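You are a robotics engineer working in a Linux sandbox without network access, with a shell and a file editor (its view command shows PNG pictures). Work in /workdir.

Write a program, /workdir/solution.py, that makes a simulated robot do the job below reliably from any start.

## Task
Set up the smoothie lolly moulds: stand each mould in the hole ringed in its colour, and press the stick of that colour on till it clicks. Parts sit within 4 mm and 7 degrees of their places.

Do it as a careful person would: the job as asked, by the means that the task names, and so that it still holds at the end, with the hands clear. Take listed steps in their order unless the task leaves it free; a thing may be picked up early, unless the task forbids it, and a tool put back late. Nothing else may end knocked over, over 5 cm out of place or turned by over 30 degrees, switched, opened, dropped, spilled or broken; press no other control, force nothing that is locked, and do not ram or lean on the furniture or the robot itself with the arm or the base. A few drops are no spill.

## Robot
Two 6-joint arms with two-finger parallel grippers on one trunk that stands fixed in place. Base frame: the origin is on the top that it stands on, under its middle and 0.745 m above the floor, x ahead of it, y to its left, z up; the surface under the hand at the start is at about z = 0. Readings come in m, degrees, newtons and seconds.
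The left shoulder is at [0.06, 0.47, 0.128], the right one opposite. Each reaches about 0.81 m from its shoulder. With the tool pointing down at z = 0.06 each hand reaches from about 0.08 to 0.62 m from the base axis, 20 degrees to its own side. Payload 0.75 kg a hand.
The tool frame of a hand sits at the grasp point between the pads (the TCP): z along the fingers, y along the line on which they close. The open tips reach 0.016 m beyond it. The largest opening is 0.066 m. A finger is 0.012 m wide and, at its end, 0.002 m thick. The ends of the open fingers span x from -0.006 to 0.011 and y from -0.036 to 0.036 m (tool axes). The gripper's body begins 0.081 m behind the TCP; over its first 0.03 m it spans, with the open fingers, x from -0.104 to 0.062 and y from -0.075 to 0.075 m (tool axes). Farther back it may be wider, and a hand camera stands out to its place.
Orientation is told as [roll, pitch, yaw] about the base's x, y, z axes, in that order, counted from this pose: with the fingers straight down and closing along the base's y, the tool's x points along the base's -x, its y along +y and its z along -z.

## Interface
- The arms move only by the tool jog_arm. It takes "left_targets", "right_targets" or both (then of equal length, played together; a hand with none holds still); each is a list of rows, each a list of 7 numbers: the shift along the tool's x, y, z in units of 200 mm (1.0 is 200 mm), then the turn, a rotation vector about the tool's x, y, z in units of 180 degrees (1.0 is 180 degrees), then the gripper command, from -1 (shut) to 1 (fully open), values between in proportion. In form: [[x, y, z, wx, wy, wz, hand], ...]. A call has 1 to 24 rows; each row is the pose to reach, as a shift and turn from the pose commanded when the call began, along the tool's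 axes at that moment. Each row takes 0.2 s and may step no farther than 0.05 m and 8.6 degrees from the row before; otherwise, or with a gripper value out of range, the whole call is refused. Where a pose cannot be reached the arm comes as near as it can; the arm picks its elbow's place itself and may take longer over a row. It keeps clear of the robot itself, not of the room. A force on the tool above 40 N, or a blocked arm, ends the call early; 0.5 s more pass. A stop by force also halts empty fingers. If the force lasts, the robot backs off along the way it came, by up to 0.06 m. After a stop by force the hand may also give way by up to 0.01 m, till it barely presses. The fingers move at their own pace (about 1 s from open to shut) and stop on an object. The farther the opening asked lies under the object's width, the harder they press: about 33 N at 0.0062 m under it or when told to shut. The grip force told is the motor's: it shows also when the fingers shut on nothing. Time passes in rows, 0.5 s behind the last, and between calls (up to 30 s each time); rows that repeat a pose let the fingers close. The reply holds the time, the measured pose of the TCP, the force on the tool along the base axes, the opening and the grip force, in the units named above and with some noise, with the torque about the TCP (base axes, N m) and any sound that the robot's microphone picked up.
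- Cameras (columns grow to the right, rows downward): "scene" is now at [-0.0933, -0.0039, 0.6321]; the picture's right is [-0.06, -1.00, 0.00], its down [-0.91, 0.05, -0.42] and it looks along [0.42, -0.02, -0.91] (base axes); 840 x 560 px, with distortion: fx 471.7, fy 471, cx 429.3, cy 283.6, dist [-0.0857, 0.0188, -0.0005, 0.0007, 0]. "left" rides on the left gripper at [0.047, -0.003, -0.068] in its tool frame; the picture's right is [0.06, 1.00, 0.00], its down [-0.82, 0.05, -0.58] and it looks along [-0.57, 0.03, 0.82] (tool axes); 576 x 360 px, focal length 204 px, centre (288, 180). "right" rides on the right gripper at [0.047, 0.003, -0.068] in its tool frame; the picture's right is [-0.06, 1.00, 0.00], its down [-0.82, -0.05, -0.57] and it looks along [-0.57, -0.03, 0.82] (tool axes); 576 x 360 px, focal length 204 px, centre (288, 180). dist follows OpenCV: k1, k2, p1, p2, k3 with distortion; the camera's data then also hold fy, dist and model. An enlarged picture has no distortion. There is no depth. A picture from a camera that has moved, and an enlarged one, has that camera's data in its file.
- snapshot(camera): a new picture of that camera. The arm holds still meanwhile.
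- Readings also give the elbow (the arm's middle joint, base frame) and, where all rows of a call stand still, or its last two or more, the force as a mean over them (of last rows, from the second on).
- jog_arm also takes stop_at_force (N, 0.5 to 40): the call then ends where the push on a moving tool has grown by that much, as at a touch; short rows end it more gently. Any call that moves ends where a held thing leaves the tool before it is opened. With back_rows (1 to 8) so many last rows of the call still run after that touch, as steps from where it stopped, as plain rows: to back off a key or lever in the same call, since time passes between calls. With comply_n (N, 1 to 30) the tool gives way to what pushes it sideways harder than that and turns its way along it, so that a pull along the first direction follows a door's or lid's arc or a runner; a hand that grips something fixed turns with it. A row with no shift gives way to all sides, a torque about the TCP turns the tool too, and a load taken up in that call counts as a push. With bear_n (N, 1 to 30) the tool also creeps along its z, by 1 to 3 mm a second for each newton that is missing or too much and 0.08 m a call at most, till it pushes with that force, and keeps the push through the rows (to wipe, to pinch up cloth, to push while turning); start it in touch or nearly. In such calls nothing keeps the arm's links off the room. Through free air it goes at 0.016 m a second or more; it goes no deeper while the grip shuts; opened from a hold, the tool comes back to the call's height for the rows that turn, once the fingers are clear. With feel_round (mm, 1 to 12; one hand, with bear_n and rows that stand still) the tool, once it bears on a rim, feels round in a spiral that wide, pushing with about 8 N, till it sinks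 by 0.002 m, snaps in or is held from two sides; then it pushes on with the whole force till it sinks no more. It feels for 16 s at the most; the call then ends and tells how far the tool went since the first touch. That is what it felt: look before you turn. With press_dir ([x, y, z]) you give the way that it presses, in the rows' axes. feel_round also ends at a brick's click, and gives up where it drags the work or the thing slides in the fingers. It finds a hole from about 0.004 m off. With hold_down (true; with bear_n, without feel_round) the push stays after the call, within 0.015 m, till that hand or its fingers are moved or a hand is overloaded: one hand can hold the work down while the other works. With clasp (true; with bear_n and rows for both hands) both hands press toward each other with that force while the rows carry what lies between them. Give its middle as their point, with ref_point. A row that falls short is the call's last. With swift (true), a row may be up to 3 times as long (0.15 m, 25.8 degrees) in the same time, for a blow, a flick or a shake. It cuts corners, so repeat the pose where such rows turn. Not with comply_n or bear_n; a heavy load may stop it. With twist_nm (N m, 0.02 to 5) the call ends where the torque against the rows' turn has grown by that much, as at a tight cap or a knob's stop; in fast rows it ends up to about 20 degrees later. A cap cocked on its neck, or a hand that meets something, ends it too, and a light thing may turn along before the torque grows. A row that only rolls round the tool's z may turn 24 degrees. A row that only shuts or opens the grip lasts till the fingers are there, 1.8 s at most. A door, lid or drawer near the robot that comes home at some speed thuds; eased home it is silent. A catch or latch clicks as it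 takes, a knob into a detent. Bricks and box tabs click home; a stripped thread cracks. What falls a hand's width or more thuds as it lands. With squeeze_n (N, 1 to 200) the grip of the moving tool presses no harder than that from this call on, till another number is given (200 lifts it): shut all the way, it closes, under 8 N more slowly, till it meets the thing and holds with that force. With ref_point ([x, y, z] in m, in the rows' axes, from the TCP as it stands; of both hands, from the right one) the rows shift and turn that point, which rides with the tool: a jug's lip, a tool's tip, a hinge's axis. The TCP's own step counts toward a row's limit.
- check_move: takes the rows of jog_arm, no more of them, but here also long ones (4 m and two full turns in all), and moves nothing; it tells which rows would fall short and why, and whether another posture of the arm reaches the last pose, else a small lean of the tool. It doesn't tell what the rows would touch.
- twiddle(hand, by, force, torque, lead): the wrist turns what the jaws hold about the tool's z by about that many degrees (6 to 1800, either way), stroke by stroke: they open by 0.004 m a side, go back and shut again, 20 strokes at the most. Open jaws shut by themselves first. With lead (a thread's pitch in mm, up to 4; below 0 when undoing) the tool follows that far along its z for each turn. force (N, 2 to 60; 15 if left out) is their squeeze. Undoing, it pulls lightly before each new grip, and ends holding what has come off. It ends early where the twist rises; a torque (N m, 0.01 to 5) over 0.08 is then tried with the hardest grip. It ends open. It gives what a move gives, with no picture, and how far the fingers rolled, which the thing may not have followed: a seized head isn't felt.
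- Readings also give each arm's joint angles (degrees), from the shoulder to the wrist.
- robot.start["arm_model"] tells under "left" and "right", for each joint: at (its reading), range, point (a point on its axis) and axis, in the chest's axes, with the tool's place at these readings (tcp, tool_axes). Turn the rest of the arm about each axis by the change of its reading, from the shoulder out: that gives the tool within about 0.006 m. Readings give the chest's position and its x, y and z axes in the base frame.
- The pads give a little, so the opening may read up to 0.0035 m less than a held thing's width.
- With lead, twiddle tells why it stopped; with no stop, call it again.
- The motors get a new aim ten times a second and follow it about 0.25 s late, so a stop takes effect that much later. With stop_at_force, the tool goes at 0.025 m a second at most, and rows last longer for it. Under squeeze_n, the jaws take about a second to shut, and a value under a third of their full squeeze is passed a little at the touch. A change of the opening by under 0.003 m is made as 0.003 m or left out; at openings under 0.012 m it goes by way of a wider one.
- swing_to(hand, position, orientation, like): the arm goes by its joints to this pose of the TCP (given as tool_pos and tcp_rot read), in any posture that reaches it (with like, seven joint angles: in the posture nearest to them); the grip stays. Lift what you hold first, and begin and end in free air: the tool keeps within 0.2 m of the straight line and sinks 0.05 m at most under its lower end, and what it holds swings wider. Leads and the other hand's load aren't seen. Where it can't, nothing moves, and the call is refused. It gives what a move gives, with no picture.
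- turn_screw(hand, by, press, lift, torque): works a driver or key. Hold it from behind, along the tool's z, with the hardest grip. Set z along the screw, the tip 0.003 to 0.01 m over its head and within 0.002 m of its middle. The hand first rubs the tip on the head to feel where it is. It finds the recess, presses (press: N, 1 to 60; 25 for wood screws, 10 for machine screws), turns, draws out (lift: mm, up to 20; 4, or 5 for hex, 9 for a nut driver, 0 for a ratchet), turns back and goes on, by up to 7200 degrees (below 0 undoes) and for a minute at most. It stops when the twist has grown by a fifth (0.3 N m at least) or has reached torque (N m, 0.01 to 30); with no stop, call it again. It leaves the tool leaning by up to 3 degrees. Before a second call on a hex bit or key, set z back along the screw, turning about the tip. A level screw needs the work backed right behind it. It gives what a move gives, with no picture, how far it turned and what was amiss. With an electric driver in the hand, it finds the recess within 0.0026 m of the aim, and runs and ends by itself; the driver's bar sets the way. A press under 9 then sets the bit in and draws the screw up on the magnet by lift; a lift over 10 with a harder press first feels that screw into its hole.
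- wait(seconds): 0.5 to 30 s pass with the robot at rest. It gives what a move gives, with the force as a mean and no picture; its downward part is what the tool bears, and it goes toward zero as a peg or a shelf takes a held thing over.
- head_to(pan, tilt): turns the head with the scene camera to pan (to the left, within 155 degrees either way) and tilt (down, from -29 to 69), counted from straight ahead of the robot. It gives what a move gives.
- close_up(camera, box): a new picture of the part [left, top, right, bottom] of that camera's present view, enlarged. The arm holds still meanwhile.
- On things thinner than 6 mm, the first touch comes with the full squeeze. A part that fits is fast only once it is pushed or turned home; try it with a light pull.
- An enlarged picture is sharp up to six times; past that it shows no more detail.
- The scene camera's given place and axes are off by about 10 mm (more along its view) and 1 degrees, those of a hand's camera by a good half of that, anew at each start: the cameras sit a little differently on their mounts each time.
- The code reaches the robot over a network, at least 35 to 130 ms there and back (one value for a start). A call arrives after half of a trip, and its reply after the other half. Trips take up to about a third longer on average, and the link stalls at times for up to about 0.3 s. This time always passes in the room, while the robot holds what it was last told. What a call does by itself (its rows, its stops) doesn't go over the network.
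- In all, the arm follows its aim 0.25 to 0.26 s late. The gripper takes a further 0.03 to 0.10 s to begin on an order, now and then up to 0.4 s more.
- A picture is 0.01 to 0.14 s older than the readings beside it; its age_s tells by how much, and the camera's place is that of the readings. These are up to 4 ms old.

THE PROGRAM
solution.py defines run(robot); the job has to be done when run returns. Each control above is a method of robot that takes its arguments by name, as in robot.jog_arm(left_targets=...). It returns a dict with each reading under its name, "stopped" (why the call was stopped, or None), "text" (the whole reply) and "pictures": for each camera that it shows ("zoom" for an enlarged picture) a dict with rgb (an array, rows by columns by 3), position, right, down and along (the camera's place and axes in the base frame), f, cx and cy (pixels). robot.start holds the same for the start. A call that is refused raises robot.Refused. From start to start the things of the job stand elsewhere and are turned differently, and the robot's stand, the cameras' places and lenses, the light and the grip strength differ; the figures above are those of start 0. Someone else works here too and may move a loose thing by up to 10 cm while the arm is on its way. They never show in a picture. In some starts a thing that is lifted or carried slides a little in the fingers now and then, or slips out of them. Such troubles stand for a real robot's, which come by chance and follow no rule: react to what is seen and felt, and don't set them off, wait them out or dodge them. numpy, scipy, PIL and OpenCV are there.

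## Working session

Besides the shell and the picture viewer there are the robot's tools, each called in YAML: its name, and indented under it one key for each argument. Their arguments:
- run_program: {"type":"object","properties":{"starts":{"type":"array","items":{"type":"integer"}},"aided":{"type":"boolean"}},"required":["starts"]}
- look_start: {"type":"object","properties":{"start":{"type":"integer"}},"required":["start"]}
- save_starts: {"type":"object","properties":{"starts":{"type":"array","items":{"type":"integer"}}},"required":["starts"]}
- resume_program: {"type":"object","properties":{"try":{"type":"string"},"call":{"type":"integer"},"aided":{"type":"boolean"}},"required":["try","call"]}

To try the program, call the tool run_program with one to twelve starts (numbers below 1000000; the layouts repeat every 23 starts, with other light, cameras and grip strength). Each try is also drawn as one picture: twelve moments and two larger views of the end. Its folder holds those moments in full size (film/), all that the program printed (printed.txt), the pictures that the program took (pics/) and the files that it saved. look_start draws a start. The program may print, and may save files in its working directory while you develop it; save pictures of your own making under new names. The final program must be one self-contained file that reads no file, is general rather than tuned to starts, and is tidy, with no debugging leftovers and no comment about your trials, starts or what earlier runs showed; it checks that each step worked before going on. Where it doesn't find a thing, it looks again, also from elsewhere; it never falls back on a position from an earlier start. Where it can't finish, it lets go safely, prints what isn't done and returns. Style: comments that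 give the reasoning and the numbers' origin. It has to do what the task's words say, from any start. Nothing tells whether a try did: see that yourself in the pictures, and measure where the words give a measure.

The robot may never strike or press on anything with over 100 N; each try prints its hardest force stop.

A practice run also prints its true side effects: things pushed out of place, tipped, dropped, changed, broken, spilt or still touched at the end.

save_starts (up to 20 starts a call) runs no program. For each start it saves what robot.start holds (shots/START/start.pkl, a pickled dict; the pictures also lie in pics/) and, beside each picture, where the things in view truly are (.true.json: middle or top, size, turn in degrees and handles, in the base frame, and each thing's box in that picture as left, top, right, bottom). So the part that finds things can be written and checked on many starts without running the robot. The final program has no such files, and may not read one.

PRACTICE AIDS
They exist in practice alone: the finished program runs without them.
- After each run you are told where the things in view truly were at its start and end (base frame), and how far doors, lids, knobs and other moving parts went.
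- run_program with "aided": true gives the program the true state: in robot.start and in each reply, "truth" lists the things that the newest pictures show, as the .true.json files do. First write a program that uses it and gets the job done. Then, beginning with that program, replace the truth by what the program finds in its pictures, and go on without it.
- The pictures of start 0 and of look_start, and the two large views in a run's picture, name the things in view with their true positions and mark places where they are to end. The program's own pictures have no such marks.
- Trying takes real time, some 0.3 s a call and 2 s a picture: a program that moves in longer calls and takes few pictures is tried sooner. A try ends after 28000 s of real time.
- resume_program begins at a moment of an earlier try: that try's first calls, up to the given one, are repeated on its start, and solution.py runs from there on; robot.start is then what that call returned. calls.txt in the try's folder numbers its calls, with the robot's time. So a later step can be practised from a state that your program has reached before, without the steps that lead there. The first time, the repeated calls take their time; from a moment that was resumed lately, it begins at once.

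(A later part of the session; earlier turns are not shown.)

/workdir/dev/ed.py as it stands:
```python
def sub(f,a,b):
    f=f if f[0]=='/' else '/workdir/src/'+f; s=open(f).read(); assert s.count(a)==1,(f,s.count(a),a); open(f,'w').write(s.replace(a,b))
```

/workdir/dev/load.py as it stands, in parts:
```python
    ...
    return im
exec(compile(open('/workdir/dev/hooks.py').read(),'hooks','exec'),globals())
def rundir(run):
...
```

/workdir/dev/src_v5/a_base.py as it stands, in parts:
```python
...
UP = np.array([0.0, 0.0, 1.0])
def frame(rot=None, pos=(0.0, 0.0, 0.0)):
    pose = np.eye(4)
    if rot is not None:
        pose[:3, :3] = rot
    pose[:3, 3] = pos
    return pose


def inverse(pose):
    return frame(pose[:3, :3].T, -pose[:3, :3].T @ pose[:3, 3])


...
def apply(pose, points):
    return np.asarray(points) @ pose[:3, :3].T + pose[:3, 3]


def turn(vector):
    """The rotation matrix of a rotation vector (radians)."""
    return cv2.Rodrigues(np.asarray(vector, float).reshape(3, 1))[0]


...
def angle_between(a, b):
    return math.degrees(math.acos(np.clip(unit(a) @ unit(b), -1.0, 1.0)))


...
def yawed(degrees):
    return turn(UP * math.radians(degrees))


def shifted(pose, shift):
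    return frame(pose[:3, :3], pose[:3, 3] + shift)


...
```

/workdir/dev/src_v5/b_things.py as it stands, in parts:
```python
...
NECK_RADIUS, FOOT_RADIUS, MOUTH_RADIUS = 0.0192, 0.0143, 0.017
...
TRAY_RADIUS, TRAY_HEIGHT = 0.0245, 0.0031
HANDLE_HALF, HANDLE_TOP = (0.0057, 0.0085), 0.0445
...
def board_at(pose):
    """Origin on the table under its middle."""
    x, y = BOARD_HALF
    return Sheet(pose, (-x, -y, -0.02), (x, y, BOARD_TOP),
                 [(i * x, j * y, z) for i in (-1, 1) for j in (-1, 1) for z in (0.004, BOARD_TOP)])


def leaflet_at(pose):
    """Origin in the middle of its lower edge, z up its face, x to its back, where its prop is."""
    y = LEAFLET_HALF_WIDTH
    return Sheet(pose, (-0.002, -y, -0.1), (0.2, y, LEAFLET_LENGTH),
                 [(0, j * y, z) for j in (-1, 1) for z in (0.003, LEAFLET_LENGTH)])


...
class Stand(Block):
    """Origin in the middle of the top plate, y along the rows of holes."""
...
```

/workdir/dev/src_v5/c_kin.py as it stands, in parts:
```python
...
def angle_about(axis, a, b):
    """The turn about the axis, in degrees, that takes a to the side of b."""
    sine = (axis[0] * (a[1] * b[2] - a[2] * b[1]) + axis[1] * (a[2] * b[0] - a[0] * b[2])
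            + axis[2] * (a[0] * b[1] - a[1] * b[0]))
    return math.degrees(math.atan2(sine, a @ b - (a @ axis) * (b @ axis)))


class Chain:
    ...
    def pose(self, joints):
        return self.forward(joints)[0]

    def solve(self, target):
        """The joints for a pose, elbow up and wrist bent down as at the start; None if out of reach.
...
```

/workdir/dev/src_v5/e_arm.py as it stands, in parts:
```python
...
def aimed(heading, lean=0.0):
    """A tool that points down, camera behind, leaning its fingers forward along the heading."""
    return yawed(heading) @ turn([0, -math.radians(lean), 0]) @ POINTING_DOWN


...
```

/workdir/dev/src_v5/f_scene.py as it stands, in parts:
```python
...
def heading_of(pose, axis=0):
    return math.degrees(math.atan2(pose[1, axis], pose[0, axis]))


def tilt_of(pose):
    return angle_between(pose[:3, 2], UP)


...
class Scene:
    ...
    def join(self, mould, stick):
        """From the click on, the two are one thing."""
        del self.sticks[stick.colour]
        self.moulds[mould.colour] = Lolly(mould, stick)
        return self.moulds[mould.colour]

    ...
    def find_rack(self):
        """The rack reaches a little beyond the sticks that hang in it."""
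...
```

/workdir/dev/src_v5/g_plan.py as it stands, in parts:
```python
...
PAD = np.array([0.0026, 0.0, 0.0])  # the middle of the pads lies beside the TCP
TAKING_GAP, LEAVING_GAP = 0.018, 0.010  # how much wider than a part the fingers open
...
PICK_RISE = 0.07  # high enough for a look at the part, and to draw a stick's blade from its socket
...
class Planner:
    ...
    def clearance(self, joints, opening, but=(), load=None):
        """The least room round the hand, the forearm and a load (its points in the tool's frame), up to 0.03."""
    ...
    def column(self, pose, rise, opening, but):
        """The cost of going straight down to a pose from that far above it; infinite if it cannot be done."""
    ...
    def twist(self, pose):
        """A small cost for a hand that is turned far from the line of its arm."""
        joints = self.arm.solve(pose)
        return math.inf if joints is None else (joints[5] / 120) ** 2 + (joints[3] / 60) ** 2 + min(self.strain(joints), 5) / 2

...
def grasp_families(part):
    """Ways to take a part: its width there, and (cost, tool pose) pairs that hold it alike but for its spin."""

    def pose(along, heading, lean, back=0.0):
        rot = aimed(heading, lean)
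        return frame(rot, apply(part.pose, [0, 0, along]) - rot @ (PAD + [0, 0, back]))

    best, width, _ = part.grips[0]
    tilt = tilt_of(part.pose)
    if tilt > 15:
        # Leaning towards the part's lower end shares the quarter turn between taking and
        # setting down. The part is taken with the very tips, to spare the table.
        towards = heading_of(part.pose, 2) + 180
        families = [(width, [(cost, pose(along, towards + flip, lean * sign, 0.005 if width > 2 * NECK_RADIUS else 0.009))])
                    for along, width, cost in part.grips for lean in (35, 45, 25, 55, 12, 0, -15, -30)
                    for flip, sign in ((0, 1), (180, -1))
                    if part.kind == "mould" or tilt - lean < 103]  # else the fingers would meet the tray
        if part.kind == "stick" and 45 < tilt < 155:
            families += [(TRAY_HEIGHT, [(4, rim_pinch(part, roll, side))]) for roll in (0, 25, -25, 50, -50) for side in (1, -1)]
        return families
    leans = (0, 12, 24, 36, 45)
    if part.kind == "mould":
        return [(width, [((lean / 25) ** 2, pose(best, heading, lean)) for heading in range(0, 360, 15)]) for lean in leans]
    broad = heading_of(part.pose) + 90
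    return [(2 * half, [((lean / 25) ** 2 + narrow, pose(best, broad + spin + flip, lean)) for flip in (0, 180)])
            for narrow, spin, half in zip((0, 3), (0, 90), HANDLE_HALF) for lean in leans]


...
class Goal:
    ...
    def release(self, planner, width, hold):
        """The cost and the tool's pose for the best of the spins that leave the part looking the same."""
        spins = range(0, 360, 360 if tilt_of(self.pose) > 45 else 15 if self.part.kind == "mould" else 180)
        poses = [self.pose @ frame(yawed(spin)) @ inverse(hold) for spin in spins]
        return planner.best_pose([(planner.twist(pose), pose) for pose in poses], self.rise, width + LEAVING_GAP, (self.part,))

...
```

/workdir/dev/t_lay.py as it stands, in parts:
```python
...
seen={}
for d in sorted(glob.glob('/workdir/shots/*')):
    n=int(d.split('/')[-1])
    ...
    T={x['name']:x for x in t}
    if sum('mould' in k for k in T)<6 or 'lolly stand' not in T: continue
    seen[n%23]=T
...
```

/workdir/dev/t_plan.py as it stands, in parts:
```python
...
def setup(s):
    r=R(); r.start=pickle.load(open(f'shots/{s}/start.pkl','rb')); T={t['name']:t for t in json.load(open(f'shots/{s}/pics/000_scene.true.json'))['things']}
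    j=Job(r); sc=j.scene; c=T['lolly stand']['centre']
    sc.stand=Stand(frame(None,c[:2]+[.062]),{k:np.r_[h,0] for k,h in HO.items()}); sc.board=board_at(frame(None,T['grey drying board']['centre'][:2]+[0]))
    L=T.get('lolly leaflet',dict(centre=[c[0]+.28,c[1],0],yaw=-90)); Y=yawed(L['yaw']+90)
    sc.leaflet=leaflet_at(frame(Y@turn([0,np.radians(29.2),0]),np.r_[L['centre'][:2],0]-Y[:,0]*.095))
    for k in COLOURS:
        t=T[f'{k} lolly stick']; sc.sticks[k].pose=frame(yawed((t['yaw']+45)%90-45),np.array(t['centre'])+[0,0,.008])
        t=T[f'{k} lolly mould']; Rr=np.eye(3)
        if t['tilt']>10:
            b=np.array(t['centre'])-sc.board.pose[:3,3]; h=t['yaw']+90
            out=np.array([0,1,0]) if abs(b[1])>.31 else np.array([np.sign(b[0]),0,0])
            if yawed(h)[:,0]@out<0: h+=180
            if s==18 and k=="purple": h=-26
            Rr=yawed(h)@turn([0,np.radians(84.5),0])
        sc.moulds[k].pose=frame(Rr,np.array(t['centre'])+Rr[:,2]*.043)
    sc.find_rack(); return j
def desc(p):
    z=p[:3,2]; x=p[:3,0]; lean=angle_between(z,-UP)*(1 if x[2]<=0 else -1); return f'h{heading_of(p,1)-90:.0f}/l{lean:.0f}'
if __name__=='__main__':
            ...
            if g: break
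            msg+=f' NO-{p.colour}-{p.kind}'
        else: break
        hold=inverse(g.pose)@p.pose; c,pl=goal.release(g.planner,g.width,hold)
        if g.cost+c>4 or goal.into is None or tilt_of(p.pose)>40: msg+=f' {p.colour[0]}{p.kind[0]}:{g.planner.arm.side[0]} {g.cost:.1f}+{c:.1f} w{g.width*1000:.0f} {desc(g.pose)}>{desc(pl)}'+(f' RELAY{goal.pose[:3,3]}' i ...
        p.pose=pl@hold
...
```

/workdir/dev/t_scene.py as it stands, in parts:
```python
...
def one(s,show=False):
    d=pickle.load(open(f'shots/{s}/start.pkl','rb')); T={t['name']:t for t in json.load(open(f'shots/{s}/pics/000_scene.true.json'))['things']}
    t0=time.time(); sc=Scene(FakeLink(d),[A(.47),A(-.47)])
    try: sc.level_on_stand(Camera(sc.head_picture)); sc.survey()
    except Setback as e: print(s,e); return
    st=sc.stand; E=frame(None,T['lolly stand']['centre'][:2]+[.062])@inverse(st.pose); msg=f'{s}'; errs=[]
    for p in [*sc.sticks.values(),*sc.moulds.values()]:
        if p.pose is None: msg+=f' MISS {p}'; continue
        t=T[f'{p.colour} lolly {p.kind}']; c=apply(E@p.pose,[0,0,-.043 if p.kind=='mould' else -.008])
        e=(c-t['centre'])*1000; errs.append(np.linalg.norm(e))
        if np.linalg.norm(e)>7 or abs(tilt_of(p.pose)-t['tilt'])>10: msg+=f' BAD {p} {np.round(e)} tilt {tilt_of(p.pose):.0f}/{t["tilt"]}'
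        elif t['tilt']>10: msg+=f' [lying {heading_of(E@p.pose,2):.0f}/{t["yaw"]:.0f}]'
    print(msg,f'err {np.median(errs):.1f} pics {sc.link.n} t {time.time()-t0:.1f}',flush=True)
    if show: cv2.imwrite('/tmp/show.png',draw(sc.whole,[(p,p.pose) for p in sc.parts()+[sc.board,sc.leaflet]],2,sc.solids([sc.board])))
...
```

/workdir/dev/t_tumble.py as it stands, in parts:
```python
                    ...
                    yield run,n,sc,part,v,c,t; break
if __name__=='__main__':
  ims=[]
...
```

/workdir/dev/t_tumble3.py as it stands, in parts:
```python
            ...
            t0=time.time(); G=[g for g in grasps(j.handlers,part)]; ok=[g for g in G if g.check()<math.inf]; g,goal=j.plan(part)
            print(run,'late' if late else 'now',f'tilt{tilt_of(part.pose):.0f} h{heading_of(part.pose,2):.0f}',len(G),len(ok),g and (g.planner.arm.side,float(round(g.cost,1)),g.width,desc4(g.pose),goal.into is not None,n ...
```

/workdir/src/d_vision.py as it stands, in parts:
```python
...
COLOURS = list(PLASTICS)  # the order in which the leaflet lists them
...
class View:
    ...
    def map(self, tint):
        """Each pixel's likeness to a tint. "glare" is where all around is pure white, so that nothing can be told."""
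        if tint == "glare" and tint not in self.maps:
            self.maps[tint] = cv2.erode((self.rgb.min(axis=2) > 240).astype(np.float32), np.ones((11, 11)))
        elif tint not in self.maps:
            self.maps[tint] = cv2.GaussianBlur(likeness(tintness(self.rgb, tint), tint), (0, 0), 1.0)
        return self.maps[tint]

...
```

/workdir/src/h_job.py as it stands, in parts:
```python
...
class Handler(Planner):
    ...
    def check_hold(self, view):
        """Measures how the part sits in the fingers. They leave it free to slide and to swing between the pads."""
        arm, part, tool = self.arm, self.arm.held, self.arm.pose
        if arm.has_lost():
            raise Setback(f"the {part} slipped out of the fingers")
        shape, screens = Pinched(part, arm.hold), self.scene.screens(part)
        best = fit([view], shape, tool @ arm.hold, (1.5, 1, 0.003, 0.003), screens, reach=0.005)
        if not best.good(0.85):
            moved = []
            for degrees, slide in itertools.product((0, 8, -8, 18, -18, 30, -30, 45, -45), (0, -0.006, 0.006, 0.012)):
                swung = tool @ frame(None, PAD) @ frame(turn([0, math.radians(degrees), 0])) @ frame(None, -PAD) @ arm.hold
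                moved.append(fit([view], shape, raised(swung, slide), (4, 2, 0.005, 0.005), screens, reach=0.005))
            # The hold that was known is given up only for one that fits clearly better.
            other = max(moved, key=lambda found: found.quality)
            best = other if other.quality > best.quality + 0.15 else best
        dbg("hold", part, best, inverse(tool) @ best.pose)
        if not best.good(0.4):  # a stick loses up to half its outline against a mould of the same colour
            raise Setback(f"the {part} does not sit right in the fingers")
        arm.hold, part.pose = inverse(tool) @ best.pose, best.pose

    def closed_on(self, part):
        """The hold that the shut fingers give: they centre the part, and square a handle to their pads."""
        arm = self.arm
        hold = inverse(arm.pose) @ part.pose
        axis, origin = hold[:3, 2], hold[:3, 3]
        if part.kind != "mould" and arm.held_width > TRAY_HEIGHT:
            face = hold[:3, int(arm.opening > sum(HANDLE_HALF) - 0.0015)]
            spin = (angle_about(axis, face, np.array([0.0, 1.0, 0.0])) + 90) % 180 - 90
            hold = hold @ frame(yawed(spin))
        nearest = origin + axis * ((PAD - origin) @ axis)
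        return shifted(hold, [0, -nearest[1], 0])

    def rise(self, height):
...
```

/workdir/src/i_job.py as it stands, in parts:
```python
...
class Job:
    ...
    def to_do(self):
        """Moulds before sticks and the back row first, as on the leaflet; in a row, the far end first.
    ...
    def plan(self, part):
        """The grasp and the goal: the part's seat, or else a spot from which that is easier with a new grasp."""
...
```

```bash
cd /workdir; cp -r src dev/src_v6; cat > dev/t_sweep.py <<'EOF'
import sys; sys.path.insert(0,'/workdir/dev')
from load import *
STATE['quiet']=True
HO={'green':(.034,.068),'blue':(.034,0),'purple':(.034,-.068),'red':(-.034,.068),'orange':(-.034,0),'yellow':(-.034,-.068)}
class R:
    class Refused(Exception): pass
    n=0
    def check_move(s,**k): R.n+=1; return dict(text='ok')
def layouts():
    seen={}
    for d in sorted(glob.glob('/workdir/shots/*')):
        n=int(d.split('/')[-1])
        if n%23 in seen: continue
        T={t['name']:t for t in json.load(open(d+'/pics/000_scene.true.json'))['things']}
        if sum('mould' in k for k in T)<6 or sum('stick' in k for k in T)<6 or 'lolly stand' not in T: continue
        seen[n%23]=(n,T)
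    return seen
LAY=layouts()
def setup(s,shift=(0,0),rng=None):
    n,T=LAY[s]; d=np.r_[shift,0]
    r=R(); r.start=pickle.load(open(f'/workdir/shots/{n}/start.pkl','rb'))
    j=Job(r); sc=j.scene; c=T['lolly stand']['centre']
    sc.stand=Stand(frame(None,d+(c[:2]+[.062]))); sc.stand.holes={k:np.r_[h,0] for k,h in HO.items()}; sc.board=board_at(frame(None,d+(T['grey drying board']['centre'][:2]+[0])))
    L=T.get('lolly leaflet',dict(centre=[c[0]+.28,c[1],0],yaw=-90)); Y=yawed(L['yaw']+90)
    sc.leaflet=leaflet_at(frame(Y@turn([0,np.radians(29.2),0]),d+np.r_[L['centre'][:2],0]-Y[:,0]*.095))
    for k in COLOURS:
        t=T[f'{k} lolly stick']; sc.sticks[k].pose=frame(yawed((t['yaw']+45)%90-45),d+t['centre']+[0,0,.008])
        t=T[f'{k} lolly mould']; Rr=np.eye(3)
        if t['tilt']>10:
            b=d+t['centre']-sc.board.pose[:3,3]; h=t['yaw']+90
            out=np.array([0,1,0]) if abs(b[1])>.31 else np.array([np.sign(b[0]),0,0])
            if yawed(h)[:,0]@out<0: h+=180
            if s==18 and k=="purple": h=-26
            if rng: h+=rng.uniform(-15,15)
            Rr=yawed(h)@turn([0,np.radians(84.5),0])
        sc.moulds[k].pose=frame(Rr,d+t['centre']+Rr[:,2]*.043)
    sc.find_rack(); return j
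def desc(p):
    z=p[:3,2]; x=p[:3,0]; lean=angle_between(z,-UP)*(1 if x[2]<=0 else -1); return f'h{heading_of(p,1)-90:.0f}/l{lean:.0f}'
def trial(j,msg):
    t0=time.time()
    for it in range(20):
        todo=list(j.to_do())
        if not todo: break
        for p in todo:
            g,goal=j.plan(p)
            if g: break
            if f'NO-{p.colour}-{p.kind}' not in msg: msg+=f' NO-{p.colour}-{p.kind}{np.round(apply(p.pose,p.middle)[:2]*1000)}t{tilt_of(p.pose):.0f}h{heading_of(p.pose,2):.0f}'
        else: break
        hold=inverse(g.pose)@p.pose; c,pl=goal.release(g.planner,g.width,hold)
        if g.cost+c>7 or goal.into is None: msg+=f' {p.colour[0]}{p.kind[0]}:{g.planner.arm.side[0]} {g.cost:.1f}+{c:.1f} w{g.width*1000:.0f} {desc(g.pose)}>{desc(pl)}'+(f' RELAY' if goal.into is None else '')+';'
        p.pose=pl@hold
        if p.kind=='stick' and goal.into: j.scene.join(goal.into,p)
    print(msg,'LEFT' if list(j.to_do()) else 'ok',f'{time.time()-t0:.0f}s',R.n,flush=True); R.n=0
if __name__=='__main__':
    if sys.argv[1]=='real':
        for s in map(int,sys.argv[2:]) if sys.argv[2:] else sorted(LAY): trial(setup(s),f'{s}:')
    else:
        for seed in (range(int(sys.argv[2]),int(sys.argv[3])) if sys.argv[1]=='syn' else map(int,sys.argv[2:])):
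            rng=np.random.default_rng(seed); a,b=rng.choice(sorted(LAY),2)
            sh=np.subtract(LAY[b][1]['lolly stand']['centre'][:2],LAY[a][1]['lolly stand']['centre'][:2])
            trial(setup(a,sh,rng),f'seed{seed} {a}@{np.round(LAY[b][1]["lolly stand"]["centre"][:2],2)}:')
EOF
python3 - <<'EOF'
import sys; sys.path.insert(0,'/workdir/dev')
from t_sweep import *
for k,(n,T) in sorted(LAY.items()):
    s=np.array(T['lolly stand']['centre'][:2]); ms=np.array([T[c+' lolly mould']['centre'][:2] for c in COLOURS]); st=np.array([T[c+' lolly stick']['centre'][:2] for c in COLOURS])
    al=np.vstack([ms,st,s])
    print(k,s,'moulds y',ms[:,1].min(),ms[:,1].max(),'x',ms[:,0].min(),ms[:,0].max(),'sticks y',st[:,1].min(),st[:,1].max(),'rel maxy',round(ms[:,1].max()-s[1],3),'mean',al.mean(0))
EOF
(timeout 550 python3 dev/t_sweep.py syn 0 25 > /tmp/sw_a.txt &  timeout 550 python3 dev/t_sweep.py syn 25 50 > /tmp/sw_b.txt; wait); cat /tmp/sw_a.txt /tmp/sw_b.txt
```

```text
0 [0.2 0. ] moulds y -0.022 0.347 x 0.097 0.402 sticks y -0.235 -0.155 rel maxy 0.327 mean [0.3 0. ]
1 [0.2 0.1] moulds y 0.072 0.397 x 0.074 0.384 sticks y -0.185 -0.105 rel maxy 0.327 mean [0.3 0.1]
2 [0.2 0. ] moulds y 0.2 0.389 x 0.091 0.363 sticks y -0.235 -0.155 rel maxy 0.369 mean [0.2 0. ]
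3 [0.2 0. ] moulds y 0.023 0.37 x 0.135 0.337 sticks y -0.235 -0.155 rel maxy 0.35 mean [0.2 0. ]
4 [ 0.2 -0. ] moulds y 0.117 0.332 x 0.13 0.366 sticks y -0.285 -0.205 rel maxy 0.362 mean [ 0.3 -0. ]
5 [0.2 0. ] moulds y 0.168 0.297 x 0.122 0.359 sticks y -0.235 -0.155 rel maxy 0.277 mean [0.2 0. ]
6 [0.2 0. ] moulds y -0.046 0.348 x 0.082 0.392 sticks y -0.235 -0.155 rel maxy 0.328 mean [0.3 0. ]
7 [0.2 0. ] moulds y 0.173 0.381 x 0.121 0.355 sticks y -0.235 -0.155 rel maxy 0.361 mean [0.3 0. ]
8 [0.3 0.1] moulds y 0.173 0.426 x 0.128 0.443 sticks y -0.185 -0.105 rel maxy 0.356 mean [0.3 0.1]
9 [ 0.3 -0. ] moulds y 0.067 0.271 x 0.144 0.455 sticks y -0.285 -0.205 rel maxy 0.301 mean [ 0.3 -0. ]
10 [ 0.3 -0. ] moulds y 0.139 0.328 x 0.101 0.412 sticks y -0.285 -0.205 rel maxy 0.358 mean [ 0.3 -0. ]
11 [ 0.3 -0.1] moulds y -0.113 0.176 x 0.124 0.415 sticks y -0.385 -0.305 rel maxy 0.306 mean [ 0.3 -0.1]
12 [ 0.3 -0.1] moulds y -0.137 0.293 x 0.146 0.418 sticks y -0.335 -0.255 rel maxy 0.373 mean [ 0.3 -0.1]
13 [ 0.3 -0. ] moulds y 0.028 0.327 x 0.174 0.4 sticks y -0.285 -0.205 rel maxy 0.357 mean [ 0.3 -0. ]
14 [ 0.2 -0. ] moulds y -0.021 0.309 x 0.156 0.395 sticks y -0.285 -0.205 rel maxy 0.339 mean [ 0.3 -0. ]
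15 [ 0.2 -0. ] moulds y -0.011 0.33 x 0.171 0.363 sticks y -0.285 -0.205 rel maxy 0.36 mean [ 0.3 -0. ]
16 [0.2 0. ] moulds y 0.004 0.391 x 0.062 0.39 sticks y -0.235 -0.155 rel maxy 0.371 mean [0.3 0. ]
17 [0.3 0.1] moulds y 0.11 0.404 x 0.196 0.448 sticks y -0.185 -0.105 rel maxy 0.334 mean [0.3 0.1]
18 [0.2 0.1] moulds y 0.145 0.431 x 0.173 0.441 sticks y -0.185 -0.105 rel maxy 0.361 mean [0.3 0.1]
19 [ 0.3 -0.1] moulds y -0.04 0.266 x 0.17 0.419 sticks y -0.335 -0.255 rel maxy 0.346 mean [ 0.3 -0.1]
20 [0.2 0. ] moulds y -0.02 0.353 x 0.105 0.382 sticks y -0.235 -0.155 rel maxy 0.333 mean [0.3 0. ]
21 [ 0.2 -0. ] moulds y 0.131 0.301 x 0.073 0.376 sticks y -0.285 -0.205 rel maxy 0.331 mean [ 0.2 -0. ]
22 [ 0.2 -0. ] moulds y 0.065 0.35 x 0.048 0.344 sticks y -0.285 -0.205 rel maxy 0.38 mean [ 0.2 -0. ]
seed0 19@[ 0.2 -0. ]: ok 2s 21
seed1 10@[ 0.3 -0.1]: pm:l 4.8+2.5 w42 h-135/l45>h-75/l45; bm:l 4.9+3.2 w35 h-164/l30>h-45/l30 RELAY; ok 5s 22
seed2 19@[0.2 0. ]: rs:r 5.4+4.8 w11 h78/l45>h90/l45; ok 2s 44
seed3 18@[0.2 0.1]: pm:l 7.2+1.8 w32 h-34/l30>h-45/l30 RELAY; om:l 1.7+0.4 w35 h-75/l-15>h-135/l-15 RELAY; rs:l 5.1+2.1 w11 h-102/l45>h-90/l45; os:r 3.2+4.5 w11 h-259/l36>h-270/l36; ok 9s 40
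seed4 16@[ 0.2 -0. ]: bm:l 5.2+0.2 w35 h1/l-30>h45/l-30 RELAY; om:l 2.1+0.3 w35 h-84/l0>h-135/l0 RELAY; ok 13s 32
seed5 15@[0.2 0.1]: NO-orange-mould[170. 433.]t84h104 rs:l 5.1+2.1 w11 h-102/l45>h-90/l45; LEFT 2s 13
seed6 10@[ 0.3 -0.1]: bm:l 3.7+2.0 w35 h-183/l30>h-45/l30 RELAY; ok 6s 10
seed7 21@[ 0.2 -0. ]: ok 1s 17
seed8 16@[0.2 0. ]: bm:l 1.8+0.2 w35 h16/l-30>h45/l-30 RELAY; om:l 6.8+1.0 w32 h-103/l-30>h-270/l-30 RELAY; rs:r 5.4+4.8 w11 h78/l45>h90/l45; ok 9s 25
seed9 9@[0.2 0. ]: rs:r 5.4+4.7 w11 h78/l45>h90/l45; ok 2s 18
seed10 17@[ 0.2 -0. ]: ok 2s 22
seed11 3@[0.2 0. ]: rs:r 5.4+4.8 w11 h78/l45>h90/l45; ok 2s 34
seed12 14@[0.2 0. ]: rs:r 5.4+4.8 w11 h78/l45>h90/l45; ok 2s 33
seed13 20@[ 0.3 -0.1]: ok 2s 20
seed14 3@[ 0.3 -0.1]: ok 1s 10
seed15 21@[ 0.2 -0. ]: ok 2s 17
seed16 12@[ 0.3 -0. ]: ok 2s 12
seed17 17@[ 0.3 -0.1]: ok 2s 10
seed18 20@[ 0.3 -0. ]: ok 2s 29
seed19 13@[ 0.3 -0. ]: ok 2s 10
seed20 20@[0.2 0. ]: rs:r 5.4+4.8 w11 h78/l45>h90/l45; ok 2s 13
seed21 6@[0.3 0.1]: ok 2s 26
seed22 17@[0.3 0.1]: ok 1s 24
seed23 0@[ 0.2 -0. ]: ok 1s 10
seed24 8@[0.2 0. ]: rs:r 5.4+4.8 w11 h78/l45>h90/l45; ok 2s 44
seed25 11@[0.2 0. ]: rs:r 5.4+4.8 w11 h78/l45>h90/l45; ok 2s 16
seed26 19@[ 0.3 -0.1]: pm:l 4.9+2.6 w42 h60/l45>h-75/l45; ok 1s 17
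seed27 0@[0.2 0. ]: rs:r 5.4+4.8 w11 h78/l45>h90/l45; ok 2s 22
seed28 15@[ 0.3 -0.1]: om:l 1.0+1.9 w42 h-73/l12>h60/l-72 RELAY; ok 2s 32
seed29 21@[0.2 0.1]: rs:l 5.1+2.1 w11 h-102/l45>h-90/l45; os:r 3.2+4.5 w11 h-259/l36>h-270/l36; ok 1s 24
seed30 2@[0.2 0. ]: rs:r 5.4+4.7 w11 h78/l45>h90/l45; ok 2s 16
seed31 12@[0.2 0. ]: rs:r 5.4+4.8 w11 h78/l45>h90/l45; ok 2s 16
seed32 20@[0.2 0. ]: rs:r 5.4+4.8 w11 h78/l45>h90/l45; ok 2s 13
seed33 20@[ 0.3 -0. ]: ok 2s 29
seed34 1@[0.2 0. ]: rs:r 5.4+4.8 w11 h78/l45>h90/l45; ok 2s 9
seed35 2@[0.2 0. ]: rs:r 5.4+4.7 w11 h78/l45>h90/l45; ok 2s 16
seed36 8@[ 0.2 -0. ]: ok 2s 29
seed37 3@[0.2 0. ]: rs:r 5.4+4.8 w11 h78/l45>h90/l45; ok 2s 34
seed38 5@[ 0.3 -0.1]: ok 2s 18
seed39 22@[ 0.3 -0.1]: pm:l 4.8+2.5 w42 h60/l45>h-75/l45; bm:l 5.6+1.5 w35 h-189/l30>h-0/l30 RELAY; ok 5s 20
seed40 12@[0.2 0. ]: rs:r 5.4+4.8 w11 h78/l45>h90/l45; ok 2s 16
seed41 15@[ 0.2 -0. ]: om:l 2.0+0.3 w35 h-77/l0>h-135/l0 RELAY; ok 10s 27
seed42 2@[0.3 0.1]: ok 2s 30
seed43 11@[ 0.2 -0. ]: ok 2s 11
seed44 15@[0.2 0. ]: om:l 5.1+0.6 w32 h-92/l-15>h-135/l-15 RELAY; rs:r 5.4+4.7 w11 h78/l45>h90/l45; ok 5s 15
seed45 21@[ 0.3 -0. ]: ok 1s 10
seed46 11@[0.2 0. ]: rs:r 5.4+4.8 w11 h78/l45>h90/l45; ok 2s 16
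seed47 2@[0.3 0.1]: ok 2s 30
seed48 2@[0.3 0.1]: ok 2s 30
seed49 0@[0.3 0.1]: ok 1s 27
```

```bash
cd /workdir; python3 - <<'EOF'
import sys; sys.path.insert(0,'dev')
from ed import sub
sub('g_plan.py','''    def pose(along, heading, lean, back=0.0):
        rot = aimed(heading, lean)
''','''    def pose(along, heading, lean, back=0.0, roll=0):
        rot = turn(part.pose[:3, 2] * math.radians(roll)) @ aimed(heading, lean)
''')
sub('g_plan.py','''        towards = heading_of(part.pose, 2) + 180
        families = [(width, [(cost, pose(along, towards + flip, lean * sign, 0.005 if width > 2 * NECK_RADIUS else 0.009))])
                    for along, width, cost in part.grips for lean in (35, 45, 25, 55, 12, 0, -15, -30)
''','''        # A round part also lets the hand roll about it, till the lower finger nears the table.
        towards = heading_of(part.pose, 2) + 180
        rolls = (0, 15, -15) if part.kind == "mould" else (0,)
        families = [(width, [(cost + (roll / 10) ** 2,
                              pose(along, towards + flip, lean * sign, 0.005 if width > 2 * NECK_RADIUS else 0.009, roll))
                             for roll in rolls])
                    for along, width, cost in part.grips for lean in (35, 45, 25, 55, 12, 0, -15, -30)
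''')
sub('g_plan.py','''    leans = (0, 12, 24, 36, 45)
    if part.kind == "mould":
        return [(width, [((lean / 25) ** 2, pose(best, heading, lean)) for heading in range(0, 360, 15)]) for lean in leans]
''','''    leans = (0, 12, 24, 36, 45)
    if part.kind == "mould":
        return [(width, [((lean / 25) ** 2, pose(best, heading, lean)) for heading in range(0, 360, 5)]) for lean in leans]
''')
EOF
(timeout 550 python3 dev/t_sweep.py real > /tmp/sw_a.txt &  timeout 550 python3 dev/t_sweep.py seeds 1 3 4 5 6 8 26 28 39 41 44 > /tmp/sw_b.txt; wait); cat /tmp/sw_a.txt /tmp/sw_b.txt | sed 's/rs:r 5.4+4.. w11 h78.l45>h90.l45;//'
```

```text
0:  ok 3s 61
1: rs:l 5.1+2.1 w11 h-102/l45>h-90/l45; os:r 3.2+4.5 w11 h-259/l36>h-270/l36; ok 2s 82
2:  ok 2s 57
3:  ok 3s 91
4: om:l 1.1+0.4 w42 h-74/l0>h-135/l0 RELAY; ok 11s 55
5:  ok 3s 93
6:  ok 3s 57
7: om:l 1.7+0.3 w35 h-85/l-15>h-135/l-15 RELAY;  ok 9s 69
8: ok 2s 74
9: ok 2s 7
10: bm:l 2.5+1.6 w35 h-178/l30>h-45/l30 RELAY; ok 9s 23
11: pm:l 4.8+2.7 w42 h50/l45>h-70/l45; ok 2s 18
12: ok 2s 10
13: ok 2s 23
14: ok 2s 75
15: om:l 2.0+0.3 w35 h-85/l0>h-135/l0 RELAY; ok 10s 38
16: bm:l 2.1+0.6 w35 h1/l-30>h90/l-30 RELAY; om:l 5.5+1.0 w32 h-98/l-30>h90/l-30 RELAY;  ok 14s 33
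17: ok 2s 74
18: pm:l 9.0+3.3 w35 h-27/l33>h-46/l33 RELAY; om:l 7.3+0.4 w42 h-83/l56>h-0/l-29; rs:l 5.1+2.1 w11 h-102/l45>h-90/l45; os:r 3.2+4.5 w11 h-259/l36>h-270/l36; ok 7s 136
19: ok 2s 10
20:  ok 2s 26
21: ok 2s 25
22: bm:l 10.8+1.7 w32 h-190/l30>h-45/l30 RELAY; ok 4s 11
seed1 10@[ 0.3 -0.1]: pm:l 4.8+2.5 w42 h-135/l45>h-75/l45; bm:l 4.9+3.2 w35 h-164/l30>h-45/l30 RELAY; ok 7s 22
seed3 18@[0.2 0.1]: pm:l 7.2+1.7 w32 h-34/l30>h-45/l30 RELAY; om:l 7.8+0.4 w42 h-73/l56>h-0/l-29; rs:l 5.1+2.1 w11 h-102/l45>h-90/l45; os:r 3.2+4.5 w11 h-259/l36>h-270/l36; ok 9s 106
seed4 16@[ 0.2 -0. ]: bm:l 5.2+0.2 w35 h1/l-30>h45/l-30 RELAY; om:l 2.1+0.3 w35 h-84/l0>h-135/l0 RELAY; ok 15s 44
seed5 15@[0.2 0.1]: NO-orange-mould[170. 433.]t84h104 rs:l 5.1+2.1 w11 h-102/l45>h-90/l45; LEFT 3s 41
seed6 10@[ 0.3 -0.1]: bm:l 3.7+2.0 w35 h-183/l30>h-45/l30 RELAY; ok 8s 10
seed8 16@[0.2 0. ]: bm:l 1.8+0.2 w35 h16/l-30>h45/l-30 RELAY; om:l 6.8+1.0 w32 h-103/l-30>h-270/l-30 RELAY;  ok 14s 33
seed26 19@[ 0.3 -0.1]: pm:l 0.0+0.0 w42 h-45/l0>h-45/l0 RELAY; ok 3s 17
seed28 15@[ 0.3 -0.1]: om:l 1.0+1.9 w42 h-73/l12>h60/l-72 RELAY; ok 3s 46
seed39 22@[ 0.3 -0.1]: pm:l 4.8+2.7 w42 h-145/l45>h-70/l45; bm:l 5.6+1.5 w35 h-189/l30>h-0/l30 RELAY; ok 8s 22
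seed41 15@[ 0.2 -0. ]: om:l 2.0+0.3 w35 h-77/l0>h-135/l0 RELAY; ok 11s 35
seed44 15@[0.2 0. ]: om:l 5.1+0.6 w32 h-92/l-15>h-135/l-15 RELAY;  ok 8s 24
```

```bash
cd /workdir; cat > /tmp/t22.py <<'EOF'
import sys; sys.path.insert(0,'/workdir/dev')
from t_sweep import *
import t_sweep, load
for s,col in ((22,'blue'),(18,'purple'),(18,'orange'),(16,'orange')):
    j=setup(s); part=j.scene.moulds[col]; h=j.handlers[0]
    print(s,col,apply(part.pose,part.middle)*1000,heading_of(part.pose,2))
    towards=heading_of(part.pose,2)+180; out=[]
    for along,width,cost in part.grips:
        for lean in (65,55,45,35,25,12,0,-15,-30,-42,-52):
            for flip,sign in ((0,1),(180,-1)):
                for roll in (0,15,-15,25,-25):
                    rot=turn(part.pose[:3,2]*math.radians(roll))@aimed(towards+flip,lean*sign)
                    back=.005 if width>2*NECK_RADIUS else .009
                    p=frame(rot,apply(part.pose,[0,0,along])-rot@(PAD+[0,0,back]))
                    for hh in j.handlers:
                        c=hh.column(p,PICK_RISE,width+TAKING_GAP,(part,))
                        if c<math.inf: out.append((round(c+cost+hh.twist(p),1),hh.arm.side[0],along,lean,flip,roll,hh.arm.solve(p).round(0).tolist(),round(1000*hh.clearance(hh.arm.solve(p),width+TAKING_GAP,(part,)),1)))
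    for o in sorted(out)[:7]: print('  ',o)
EOF
python3 /tmp/t22.py; for r in runs/027_start* runs/028_start*; do n=${r##*start}; l=$((n%23)); if [ $l = 18 -o $l = 22 ]; then echo $r $l; grep carry $r/dbg.txt | head -9; fi; done
```

```text
22 blue [ 45.1 170.5  18.3] 170.0
   (np.float64(3.9), 'l', -0.006, -52, 180, 0, [71.0, 20.0, 123.0, 46.0, 75.0, -147.0], np.float64(7.3))
   (np.float64(8.3), 'l', -0.035, -30, 180, 15, [72.0, 5.0, 134.0, 44.0, 52.0, -152.0], np.float64(0.2))
   (np.float64(10.8), 'l', -0.055, -30, 180, 0, [73.0, 12.0, 122.0, 30.0, 64.0, -135.0], np.float64(1.7))
   (np.float64(13.3), 'l', -0.035, -42, 180, 0, [70.0, 16.0, 122.0, 38.0, 71.0, -142.0], np.float64(-0.9))
   (np.float64(13.8), 'l', -0.035, -42, 180, -15, [74.0, 22.0, 113.0, 31.0, 80.0, -127.0], np.float64(-0.0))
   (np.float64(15.8), 'l', -0.006, -42, 180, 0, [75.0, 15.0, 125.0, 41.0, 68.0, -140.0], np.float64(6.8))
   (np.float64(15.9), 'l', -0.006, -42, 180, 15, [72.0, 10.0, 133.0, 52.0, 60.0, -160.0], np.float64(-1.0))
18 purple [443.7 331.7  18.3] -26.0
   (np.float64(6.8), 'l', -0.035, -30, 180, -15, [9.0, 11.0, 125.0, 52.0, 28.0, -58.0], np.float64(-0.2))
   (np.float64(8.3), 'l', -0.035, -42, 180, -15, [8.0, 10.0, 134.0, 96.0, 24.0, -102.0], np.float64(0.1))
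   (np.float64(12.9), 'l', -0.055, -15, 180, 15, [28.0, 11.0, 121.0, -26.0, 37.0, 21.0], np.float64(-0.8))
   (np.float64(15.2), 'l', -0.055, -30, 180, 0, [17.0, 6.0, 132.0, 19.0, 13.0, -26.0], np.float64(-0.6))
   (np.float64(18.4), 'l', -0.055, -30, 180, -15, [8.0, 9.0, 129.0, 55.0, 27.0, -62.0], np.float64(-1.3))
   (np.float64(19.6), 'l', -0.055, 0, 0, -15, [12.0, 19.0, 106.0, 17.0, 60.0, 155.0], np.float64(-1.4))
18 orange [223.7 434.   18.3] 96.00000000000001
   (np.float64(3.5), 'l', -0.035, 0, 180, 15, [6.0, -10.0, 145.0, 4.0, 59.0, 101.0], np.float64(2.4))
   (np.float64(3.7), 'l', -0.006, 0, 180, 15, [-2.0, -11.0, 146.0, 2.0, 59.0, 95.0], np.float64(0.4))
   (np.float64(4.1), 'l', -0.035, 12, 180, 15, [-6.0, -10.0, 147.0, 14.0, 59.0, 84.0], np.float64(1.2))
   (np.float64(4.2), 'l', -0.035, 12, 0, 15, [-4.0, -10.0, 147.0, 15.0, 59.0, -95.0], np.float64(1.3))
   (np.float64(4.7), 'l', -0.035, 25, 180, 15, [-18.0, -7.0, 148.0, 25.0, 61.0, 66.0], np.float64(0.3))
   (np.float64(5.1), 'l', -0.035, 35, 180, 15, [-26.0, -3.0, 149.0, 32.0, 64.0, 54.0], np.float64(-0.0))
   (np.float64(5.1), 'l', -0.006, 55, 0, 15, [-44.0, 11.0, 145.0, 36.0, 75.0, -145.0], np.float64(-0.0))
16 orange [181.4 394.   18.3] 82.0
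   (np.float64(5.5), 'l', -0.055, -30, 0, 0, [62.0, -4.0, 146.0, -19.0, 65.0, -24.0], np.float64(3.2))
   (np.float64(7.3), 'l', -0.055, 0, 0, 15, [30.0, -13.0, 149.0, 7.0, 58.0, -71.0], np.float64(0.8))
   (np.float64(7.8), 'l', -0.055, 0, 180, 15, [29.0, -13.0, 149.0, 6.0, 58.0, 108.0], np.float64(0.8))
   (np.float64(8.0), 'l', -0.055, -30, 180, 0, [61.0, -6.0, 147.0, -19.0, 65.0, 155.0], np.float64(2.3))
   (np.float64(8.2), 'l', -0.055, -15, 0, 0, [53.0, -16.0, 152.0, -13.0, 56.0, -37.0], np.float64(-0.0))
   (np.float64(8.3), 'l', -0.055, -42, 180, 0, [66.0, 4.0, 142.0, -22.0, 72.0, 162.0], np.float64(3.9))
   (np.float64(11.9), 'l', -0.055, -15, 0, 15, [43.0, -7.0, 145.0, -4.0, 63.0, -53.0], np.float64(-0.6))
runs/027_start2000 22
[55 p34] carry purple-mould left 1.222 [284.2 301.1  81.7] h-15/l24.0 [ 254.1 -100.3  104. ] h1/l180.0
[77 p40] carry blue-mould left 14.05 [ 31.6 163.2  27.2] h-172/l30.0 [360.6 458.8  21.6] h-45/l95.0
[95 p45] carry blue-mould left 0.1593 [358.  460.   24.9] h-45/l-35.0 [253.  -32.3 104. ] h1/l180.0
[119 p51] carry green-mould left 2.19 [320.5 385.5  26.3] h-75/l35.0 [251.8  35.7 104. ] h1/l180.0
[143 p57] carry yellow-mould right 0.9767 [331.4  66.   93.2] h60/l24.0 [ 186.1 -101.4  104. ] h1/l180.0
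[170 p63] carry orange-mould left 1.018 [174.2 198.1  93.3] h-60/l24.0 [185.  -33.4 104. ] h1/l180.0
[193 p69] carry red-mould left 0.236 [290.8 145.5  92.4] h-45/l12.0 [183.9  34.6 104. ] h1/l180.0
[229 p75] carry green-stick right 0.4308 [ 168.4 -286.3  107.1] h-269/l12.0 [251.   34.5 103.8] h1/l180.0
[251 p81] carry blue-stick right 0.04177 [ 242.4 -205.   106.5] h83/l0.0 [252.  -32.  104.7] h1/l180.0
runs/028_start2019 18
[80 p46] carry blue-mould left 2.351e-05 [174.8 283.   92.5] h-60/l0.0 [263.7  79.9 104. ] h1/l-180.0
[108 p52] carry green-mould left 0.003688 [302.6 377.1  93.2] h-30/l0.0 [262.7 147.9 104. ] h1/l-180.0
[133 p58] carry purple-mould left 8.131 [423.1 347.   26.1] h-188/l-15.0 [374.  524.4  21.6] h-270/l95.0
[152 p63] carry purple-mould left 2.676 [374.7 520.8  26.3] h-90/l55.0 [264.7  11.9 104. ] h1/l-180.0
[176 p69] carry yellow-mould left 0.2305 [304.  240.5  92.7] h-45/l12.0 [196.7  11.  104. ] h1/l-180.0
[250 p75] carry orange-mould left 4.458 [220.3 419.   28.1] h-89/l-30.0 [344.6 398.3  21.6] h-90/l95.0
[269 p80] carry orange-mould left 2.082 [345.2 402.4  26.6] h-269/l45.0 [195.7  79.  104. ] h1/l-180.0
[290 p86] carry red-mould left 0.0009579 [348.8 154.3  91.4] h-45/l0.0 [194.8 146.9 104. ] h1/l-180.0
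[311 p92] carry green-stick right 3.242 [ 178.7 -174.2  108.1] h89/l36.0 [263.3 147.3 104.2] h1/l-180.0
runs/028_start2023 22
[56 p34] carry purple-mould left 1.231 [298.4 295.2  82.3] h-15/l24.0 [ 265.8 -105.8  104. ] h1/l180.0
[83 p40] carry blue-mould left 13.91 [ 45.3 159.4  26.4] h-172/l30.0 [346.2 492.4  21.6] h-45/l95.0
[106 p45] carry blue-mould left 0.2421 [342.9 494.4  24.4] h-46/l-35.0 [265.2 -37.8 104. ] h1/l180.0
[134 p51] carry green-mould left 2.847 [335.8 380.7  25.8] h-75/l45.0 [264.5  30.2 104. ] h1/l180.0
[164 p57] carry yellow-mould right 0.9737 [344.3  59.9  93.1] h60/l24.0 [ 197.8 -106.4  104. ] h1/l180.0
[186 p63] carry orange-mould left 1.029 [187.9 193.2  93.4] h-60/l24.0 [197.2 -38.4 104. ] h1/l180.0
[208 p69] carry red-mould left 0.2365 [304.3 139.8  92.4] h-45/l12.0 [196.5  29.5 104. ] h1/l180.0
[240 p75] carry green-stick right 0.4403 [ 178.7 -291.2  107.1] h-268/l12.0 [263.7  29.8 103.7] h1/l180.0
[267 p81] carry blue-stick right 0.04137 [ 253.4 -210.5  106.5] h82/l0.0 [264.1 -39.  104.2] h1/l180.0
```

```bash
cd /workdir; python3 - <<'EOF'
import sys; sys.path.insert(0,'dev')
from ed import sub
sub('g_plan.py','''        # A round part also lets the hand roll about it, till the lower finger nears the table.
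        towards = heading_of(part.pose, 2) + 180
        rolls = (0, 15, -15) if part.kind == "mould" else (0,)
        families = [(width, [(cost + (roll / 10) ** 2,
                              pose(along, towards + flip, lean * sign, 0.005 if width > 2 * NECK_RADIUS else 0.009, roll))
                             for roll in rolls])
''','''        # If need be the hand rolls about a round part, though that brings one finger close to the table.
        towards = heading_of(part.pose, 2) + 180
        rolls = ((0, 0), (15, 5), (-15, 5)) if part.kind == "mould" else ((0, 0),)
        families = [(width, [(cost + risk, pose(along, towards + flip, lean * sign, short_by(width), roll)) for roll, risk in rolls])
''')
sub('g_plan.py','''    best, width, _ = part.grips[0]
''','''    def short_by(width):
        return 0.005 if width > 2 * NECK_RADIUS else 0.009

    best, width, _ = part.grips[0]
''')
sub('h_job.py','''        arm.hold, part.pose = inverse(tool) @ best.pose, best.pose

    def closed_on(self, part):
        """The hold that the shut fingers give: they centre the part, and square a handle to their pads."""
        arm = self.arm
        hold = inverse(arm.pose) @ part.pose
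        axis, origin = hold[:3, 2], hold[:3, 3]
        if part.kind != "mould" and arm.held_width > TRAY_HEIGHT:
            face = hold[:3, int(arm.opening > sum(HANDLE_HALF) - 0.0015)]
            spin = (angle_about(axis, face, np.array([0.0, 1.0, 0.0])) + 90) % 180 - 90
            hold = hold @ frame(yawed(spin))
        nearest = origin + axis * ((PAD - origin) @ axis)
        return shifted(hold, [0, -nearest[1], 0])
''','''        arm.hold = self.flat_on_pads(part, inverse(tool) @ best.pose)
        part.pose = tool @ arm.hold

    def flat_on_pads(self, part, hold):
        """The hold with a handle turned till its faces lie on the pads; the opening tells which two."""
        if part.kind == "mould" or self.arm.held_width <= TRAY_HEIGHT:
            return hold
        face = hold[:3, int(self.arm.opening > sum(HANDLE_HALF) - 0.0015)]
        return hold @ frame(yawed((angle_about(hold[:3, 2], face, np.array([0.0, 1.0, 0.0])) + 90) % 180 - 90))

    def closed_on(self, part):
        """The hold that the fingers give as they shut: they centre the part between them."""
        hold = self.flat_on_pads(part, inverse(self.arm.pose) @ part.pose)
        axis, origin = hold[:3, 2], hold[:3, 3]
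        nearest = origin + axis * ((PAD - origin) @ axis)
        return shifted(hold, [0, -nearest[1], 0])
''')
EOF
cat dev/x_drop.py; cat dev/drops.sh; cat dev/stats.py; ls dev; grep -h "^\[.*hold .*stick" runs/028_start2022/dbg.txt | head -30
```

```text
import random
_follow = Arm.follow; _put = Handler.put; _take = Handler.take
_D = dict(rng=None, n=collections.Counter(), armed=None)
def _take2(self, part, grasp):
    if _D["rng"] is None:
        _D["rng"] = r = random.Random(str(self.arm.link.robot.start["left_joint angles"]))
        _D["when"] = dict(mould=[], stick=[r.randint(1, 3), r.randint(5, 6)])
    _D["n"][part.kind] += 1
    _D["armed"] = None
    if _D["n"][part.kind] in _D["when"].get(part.kind, []): _D["armed"] = [_D["rng"].choice([1, 1, 1, 1]), _D["rng"].uniform(0.15, 1.0)]
    _take(self, part, grasp)
Handler.take = _take2
def _follow2(self, path, tolerance=0.035):
    if self.held and _D["armed"]:
        if _D["armed"][0] == 0:
            k = max(1, int(len(path) * _D["armed"][1])); _D["armed"] = None
            _follow(self, path[:k]); self.grip(self.held_width + 0.014); r = self.link.call("wait", seconds=1); self.grip(SHUT)
            dbg("DROPPED", self.held, self.pose, STATE["truth"].get(f"{self.held.colour} lolly {self.held.kind}"))
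            raise Setback("simulated slip")
        _D["armed"][0] -= 1
    _follow(self, path, tolerance)
Arm.follow = _follow2
# per dropped part: what was seen and done
for d in /workdir/runs/0$1_start*; do echo "== ${d##*start}"; python3 - $d <<'P'
import sys,re
cols=[];last=None;k=0
for l in open(sys.argv[1]+'/dbg.txt'):
    m=re.search(r'DROPPED (\w+-\w+).*centre.: (\[[^]]*\]).*tilt.: (\d+)',l)
    if m: cols.append(m[1]); print('DROP',l.split()[0],m[1],m[2],m[3]); continue
    if 'simulated' in l or not cols: continue
    if re.search('EVENT|SETBACK|MOVED',l) or (any(c.split('-')[0] in l for c in cols) and re.search(r'locate|carry|(confirm|spot|hold).* q0\.[0-6]',l)):
        s=re.sub(r' +',' ',re.sub(r'TRUE-err','E',re.sub(r' p\d+','',l.strip())))[:125]; key=re.sub(r'[-\d.\s]','',s)
        if key!=last: print('  ',s)
        last=key
P
done
import glob,re,collections,sys,numpy as np
rows=collections.defaultdict(list); pr=collections.Counter(); costs=[]
for d in sorted(glob.glob(f'/workdir/runs/0{sys.argv[1]}_start*')):
    for l in open(d+'/dbg.txt'):
        m=re.search(r'\[(\d+) p\d+\] (spot|hold|goal|confirm|locate|stand|sight) (\S+).*? q(\S+) n(\d+)',l)
        if m and int(m[5])>0: rows[m[2]].append((float(m[4]),int(m[5]),d[-4:],int(m[1]),m[3]))
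        m=re.search(r'\[(\d+) p\d+\] hold (\S+) q(\S+) n\d+ d\[([^\]]*)\]',l)
        if m and np.linalg.norm(np.array(m[4].split(),float))>4: print('slide',d[-4:],m[1],m[2],m[3],m[4])
        m=re.search(r'pressed (\d+) \[[^\]]*\] (.*)',l)
        if m: pr[m[1],m[2]]+=1
        m=re.search(r'carry (\S+) (\w+) (\S+)',l)
        if m: costs.append((float(m[3]),d[-4:],m[1]))
        if re.search('SETBACK|EVENT|Error',l): print(d[-4:],l.strip()[:140])
for k,v in rows.items(): print(k,sorted(v)[:3])
print(dict(pr)); print(sorted(costs)[-5:])
__pycache__
all_plan.sh
all_scene.sh
b1.py
b2.py
b3.py
bench.py
build.py
c1.py
c10.py
c11.py
c12.py
c13.py
c2.py
c3.py
c4.py
c5.py
c6.py
c7.py
c8.py
c9.py
cases.py
d1.py
d2.py
d3.py
d4.py
d5.py
d6.py
d7.py
d8.py
d9.py
drops.sh
ed.py
ev.sh
ex.py
fit0.py
geo.py
hooks.py
l87.py
l88.py
load.py
m0.png
m1.png
m2.png
m3.png
m87.py
m88.py
mont.py
plot.py
s101.py
shape.py
shape2.py
shape3.py
shape4.py
show.py
src_v1
src_v2
src_v3
src_v4
src_v5
src_v6
stats.py
stiff.py
t.png
t2.png
t_dims.py
t_gamma.py
t_hold.py
t_lay.py
t_light.py
t_light2.py
t_low.py
t_low2.py
t_open.py
t_pics.py
t_plan.py
t_rad.py
t_relay.py
t_scene.py
t_sweep.py
t_track.py
t_tumble.py
t_tumble2.py
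t_tumble3.py
tile.py
x_drop.py
x_off.py
x_push.py
[225 p73] hold green-stick q0.97 n83 d[ 0.2 -0.2  1.7] tilt0.7 [ 6.9 -0.  22. ] h-270/l11.8
[228 p74] hold green-stick q0.72 n61 d[-0.   0.1  0.1] tilt1.0 [ 6.8  0.  22. ] h-270/l11.7
[232 p75] hold green-stick q0.72 n58 d[ 0. -0.  0.] tilt0.2 [ 6.8  0.  22. ] h-270/l11.6
[252 p79] hold blue-stick q0.92 n69 d[0.2 0.  1.5] tilt0.8 [ 3.3 -0.2 21. ] h-270/l0.6
[254 p80] hold blue-stick q0.81 n61 d[-0.1 -0.1  0.1] tilt0.4 [ 3.3 -0.1 20.9] h-270/l0.7
[257 p81] hold blue-stick q0.80 n60 d[ 0.  -0.   0.1] tilt0.2 [ 3.3 -0.1 20.8] h-270/l0.7
[278 p85] hold purple-stick q1.00 n76 d[0.2 0.1 1.5] tilt0.5 [ 3.7 -0.1 21.7] h-270/l0.5
[280 p86] hold purple-stick q0.82 n62 d[-0.  -0.   0.2] tilt0.2 [ 3.7 -0.1 21.6] h-270/l0.8
[283 p87] hold purple-stick q0.71 n54 d[ 0. -0. -0.] tilt0.1 [ 3.8 -0.1 21.6] h-270/l0.8
[315 p91] hold red-stick q0.93 n128 d[ 0.1 -0.1  0.3] tilt2.8 [17.5  0.  18.5] h86/l-38.2
[317 p92] hold red-stick q0.77 n105 d[-0.  -0.   0.2] tilt0.6 [17.4  0.  18.4] h86/l-37.6
[323 p93] hold red-stick q0.71 n76 d[0.  0.  0.2] tilt0.6 [17.3  0.  18.2] h86/l-37.3
[342 p97] hold orange-stick q0.85 n94 d[ 0.1 -0.2  1. ] tilt1.4 [12.1 -0.  20.2] h90/l24.0
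[344 p98] hold orange-stick q0.72 n78 d[ 0.2 -0.5  0.7] tilt1.1 [12.3 -0.2 19.3] h-270/l24.0
[349 p99] hold orange-stick q0.71 n64 d[-0.  0. -0.] tilt0.3 [12.3 -0.2 19.4] h-270/l23.8
[369 p103] hold yellow-stick q0.94 n80 d[ 0.3 -1.1  2.2] tilt0.9 [ 8.9 -0.1 20.5] h-270/l11.8
[371 p104] hold yellow-stick q0.78 n67 d[ 0.1 -0.3  0.5] tilt0.4 [ 9.1 -0.2 19.9] h-270/l11.4
[374 p105] hold yellow-stick q0.69 n58 d[-0.  -0.   0.1] tilt0.2 [ 9.1 -0.1 19.8] h-270/l11.0
```

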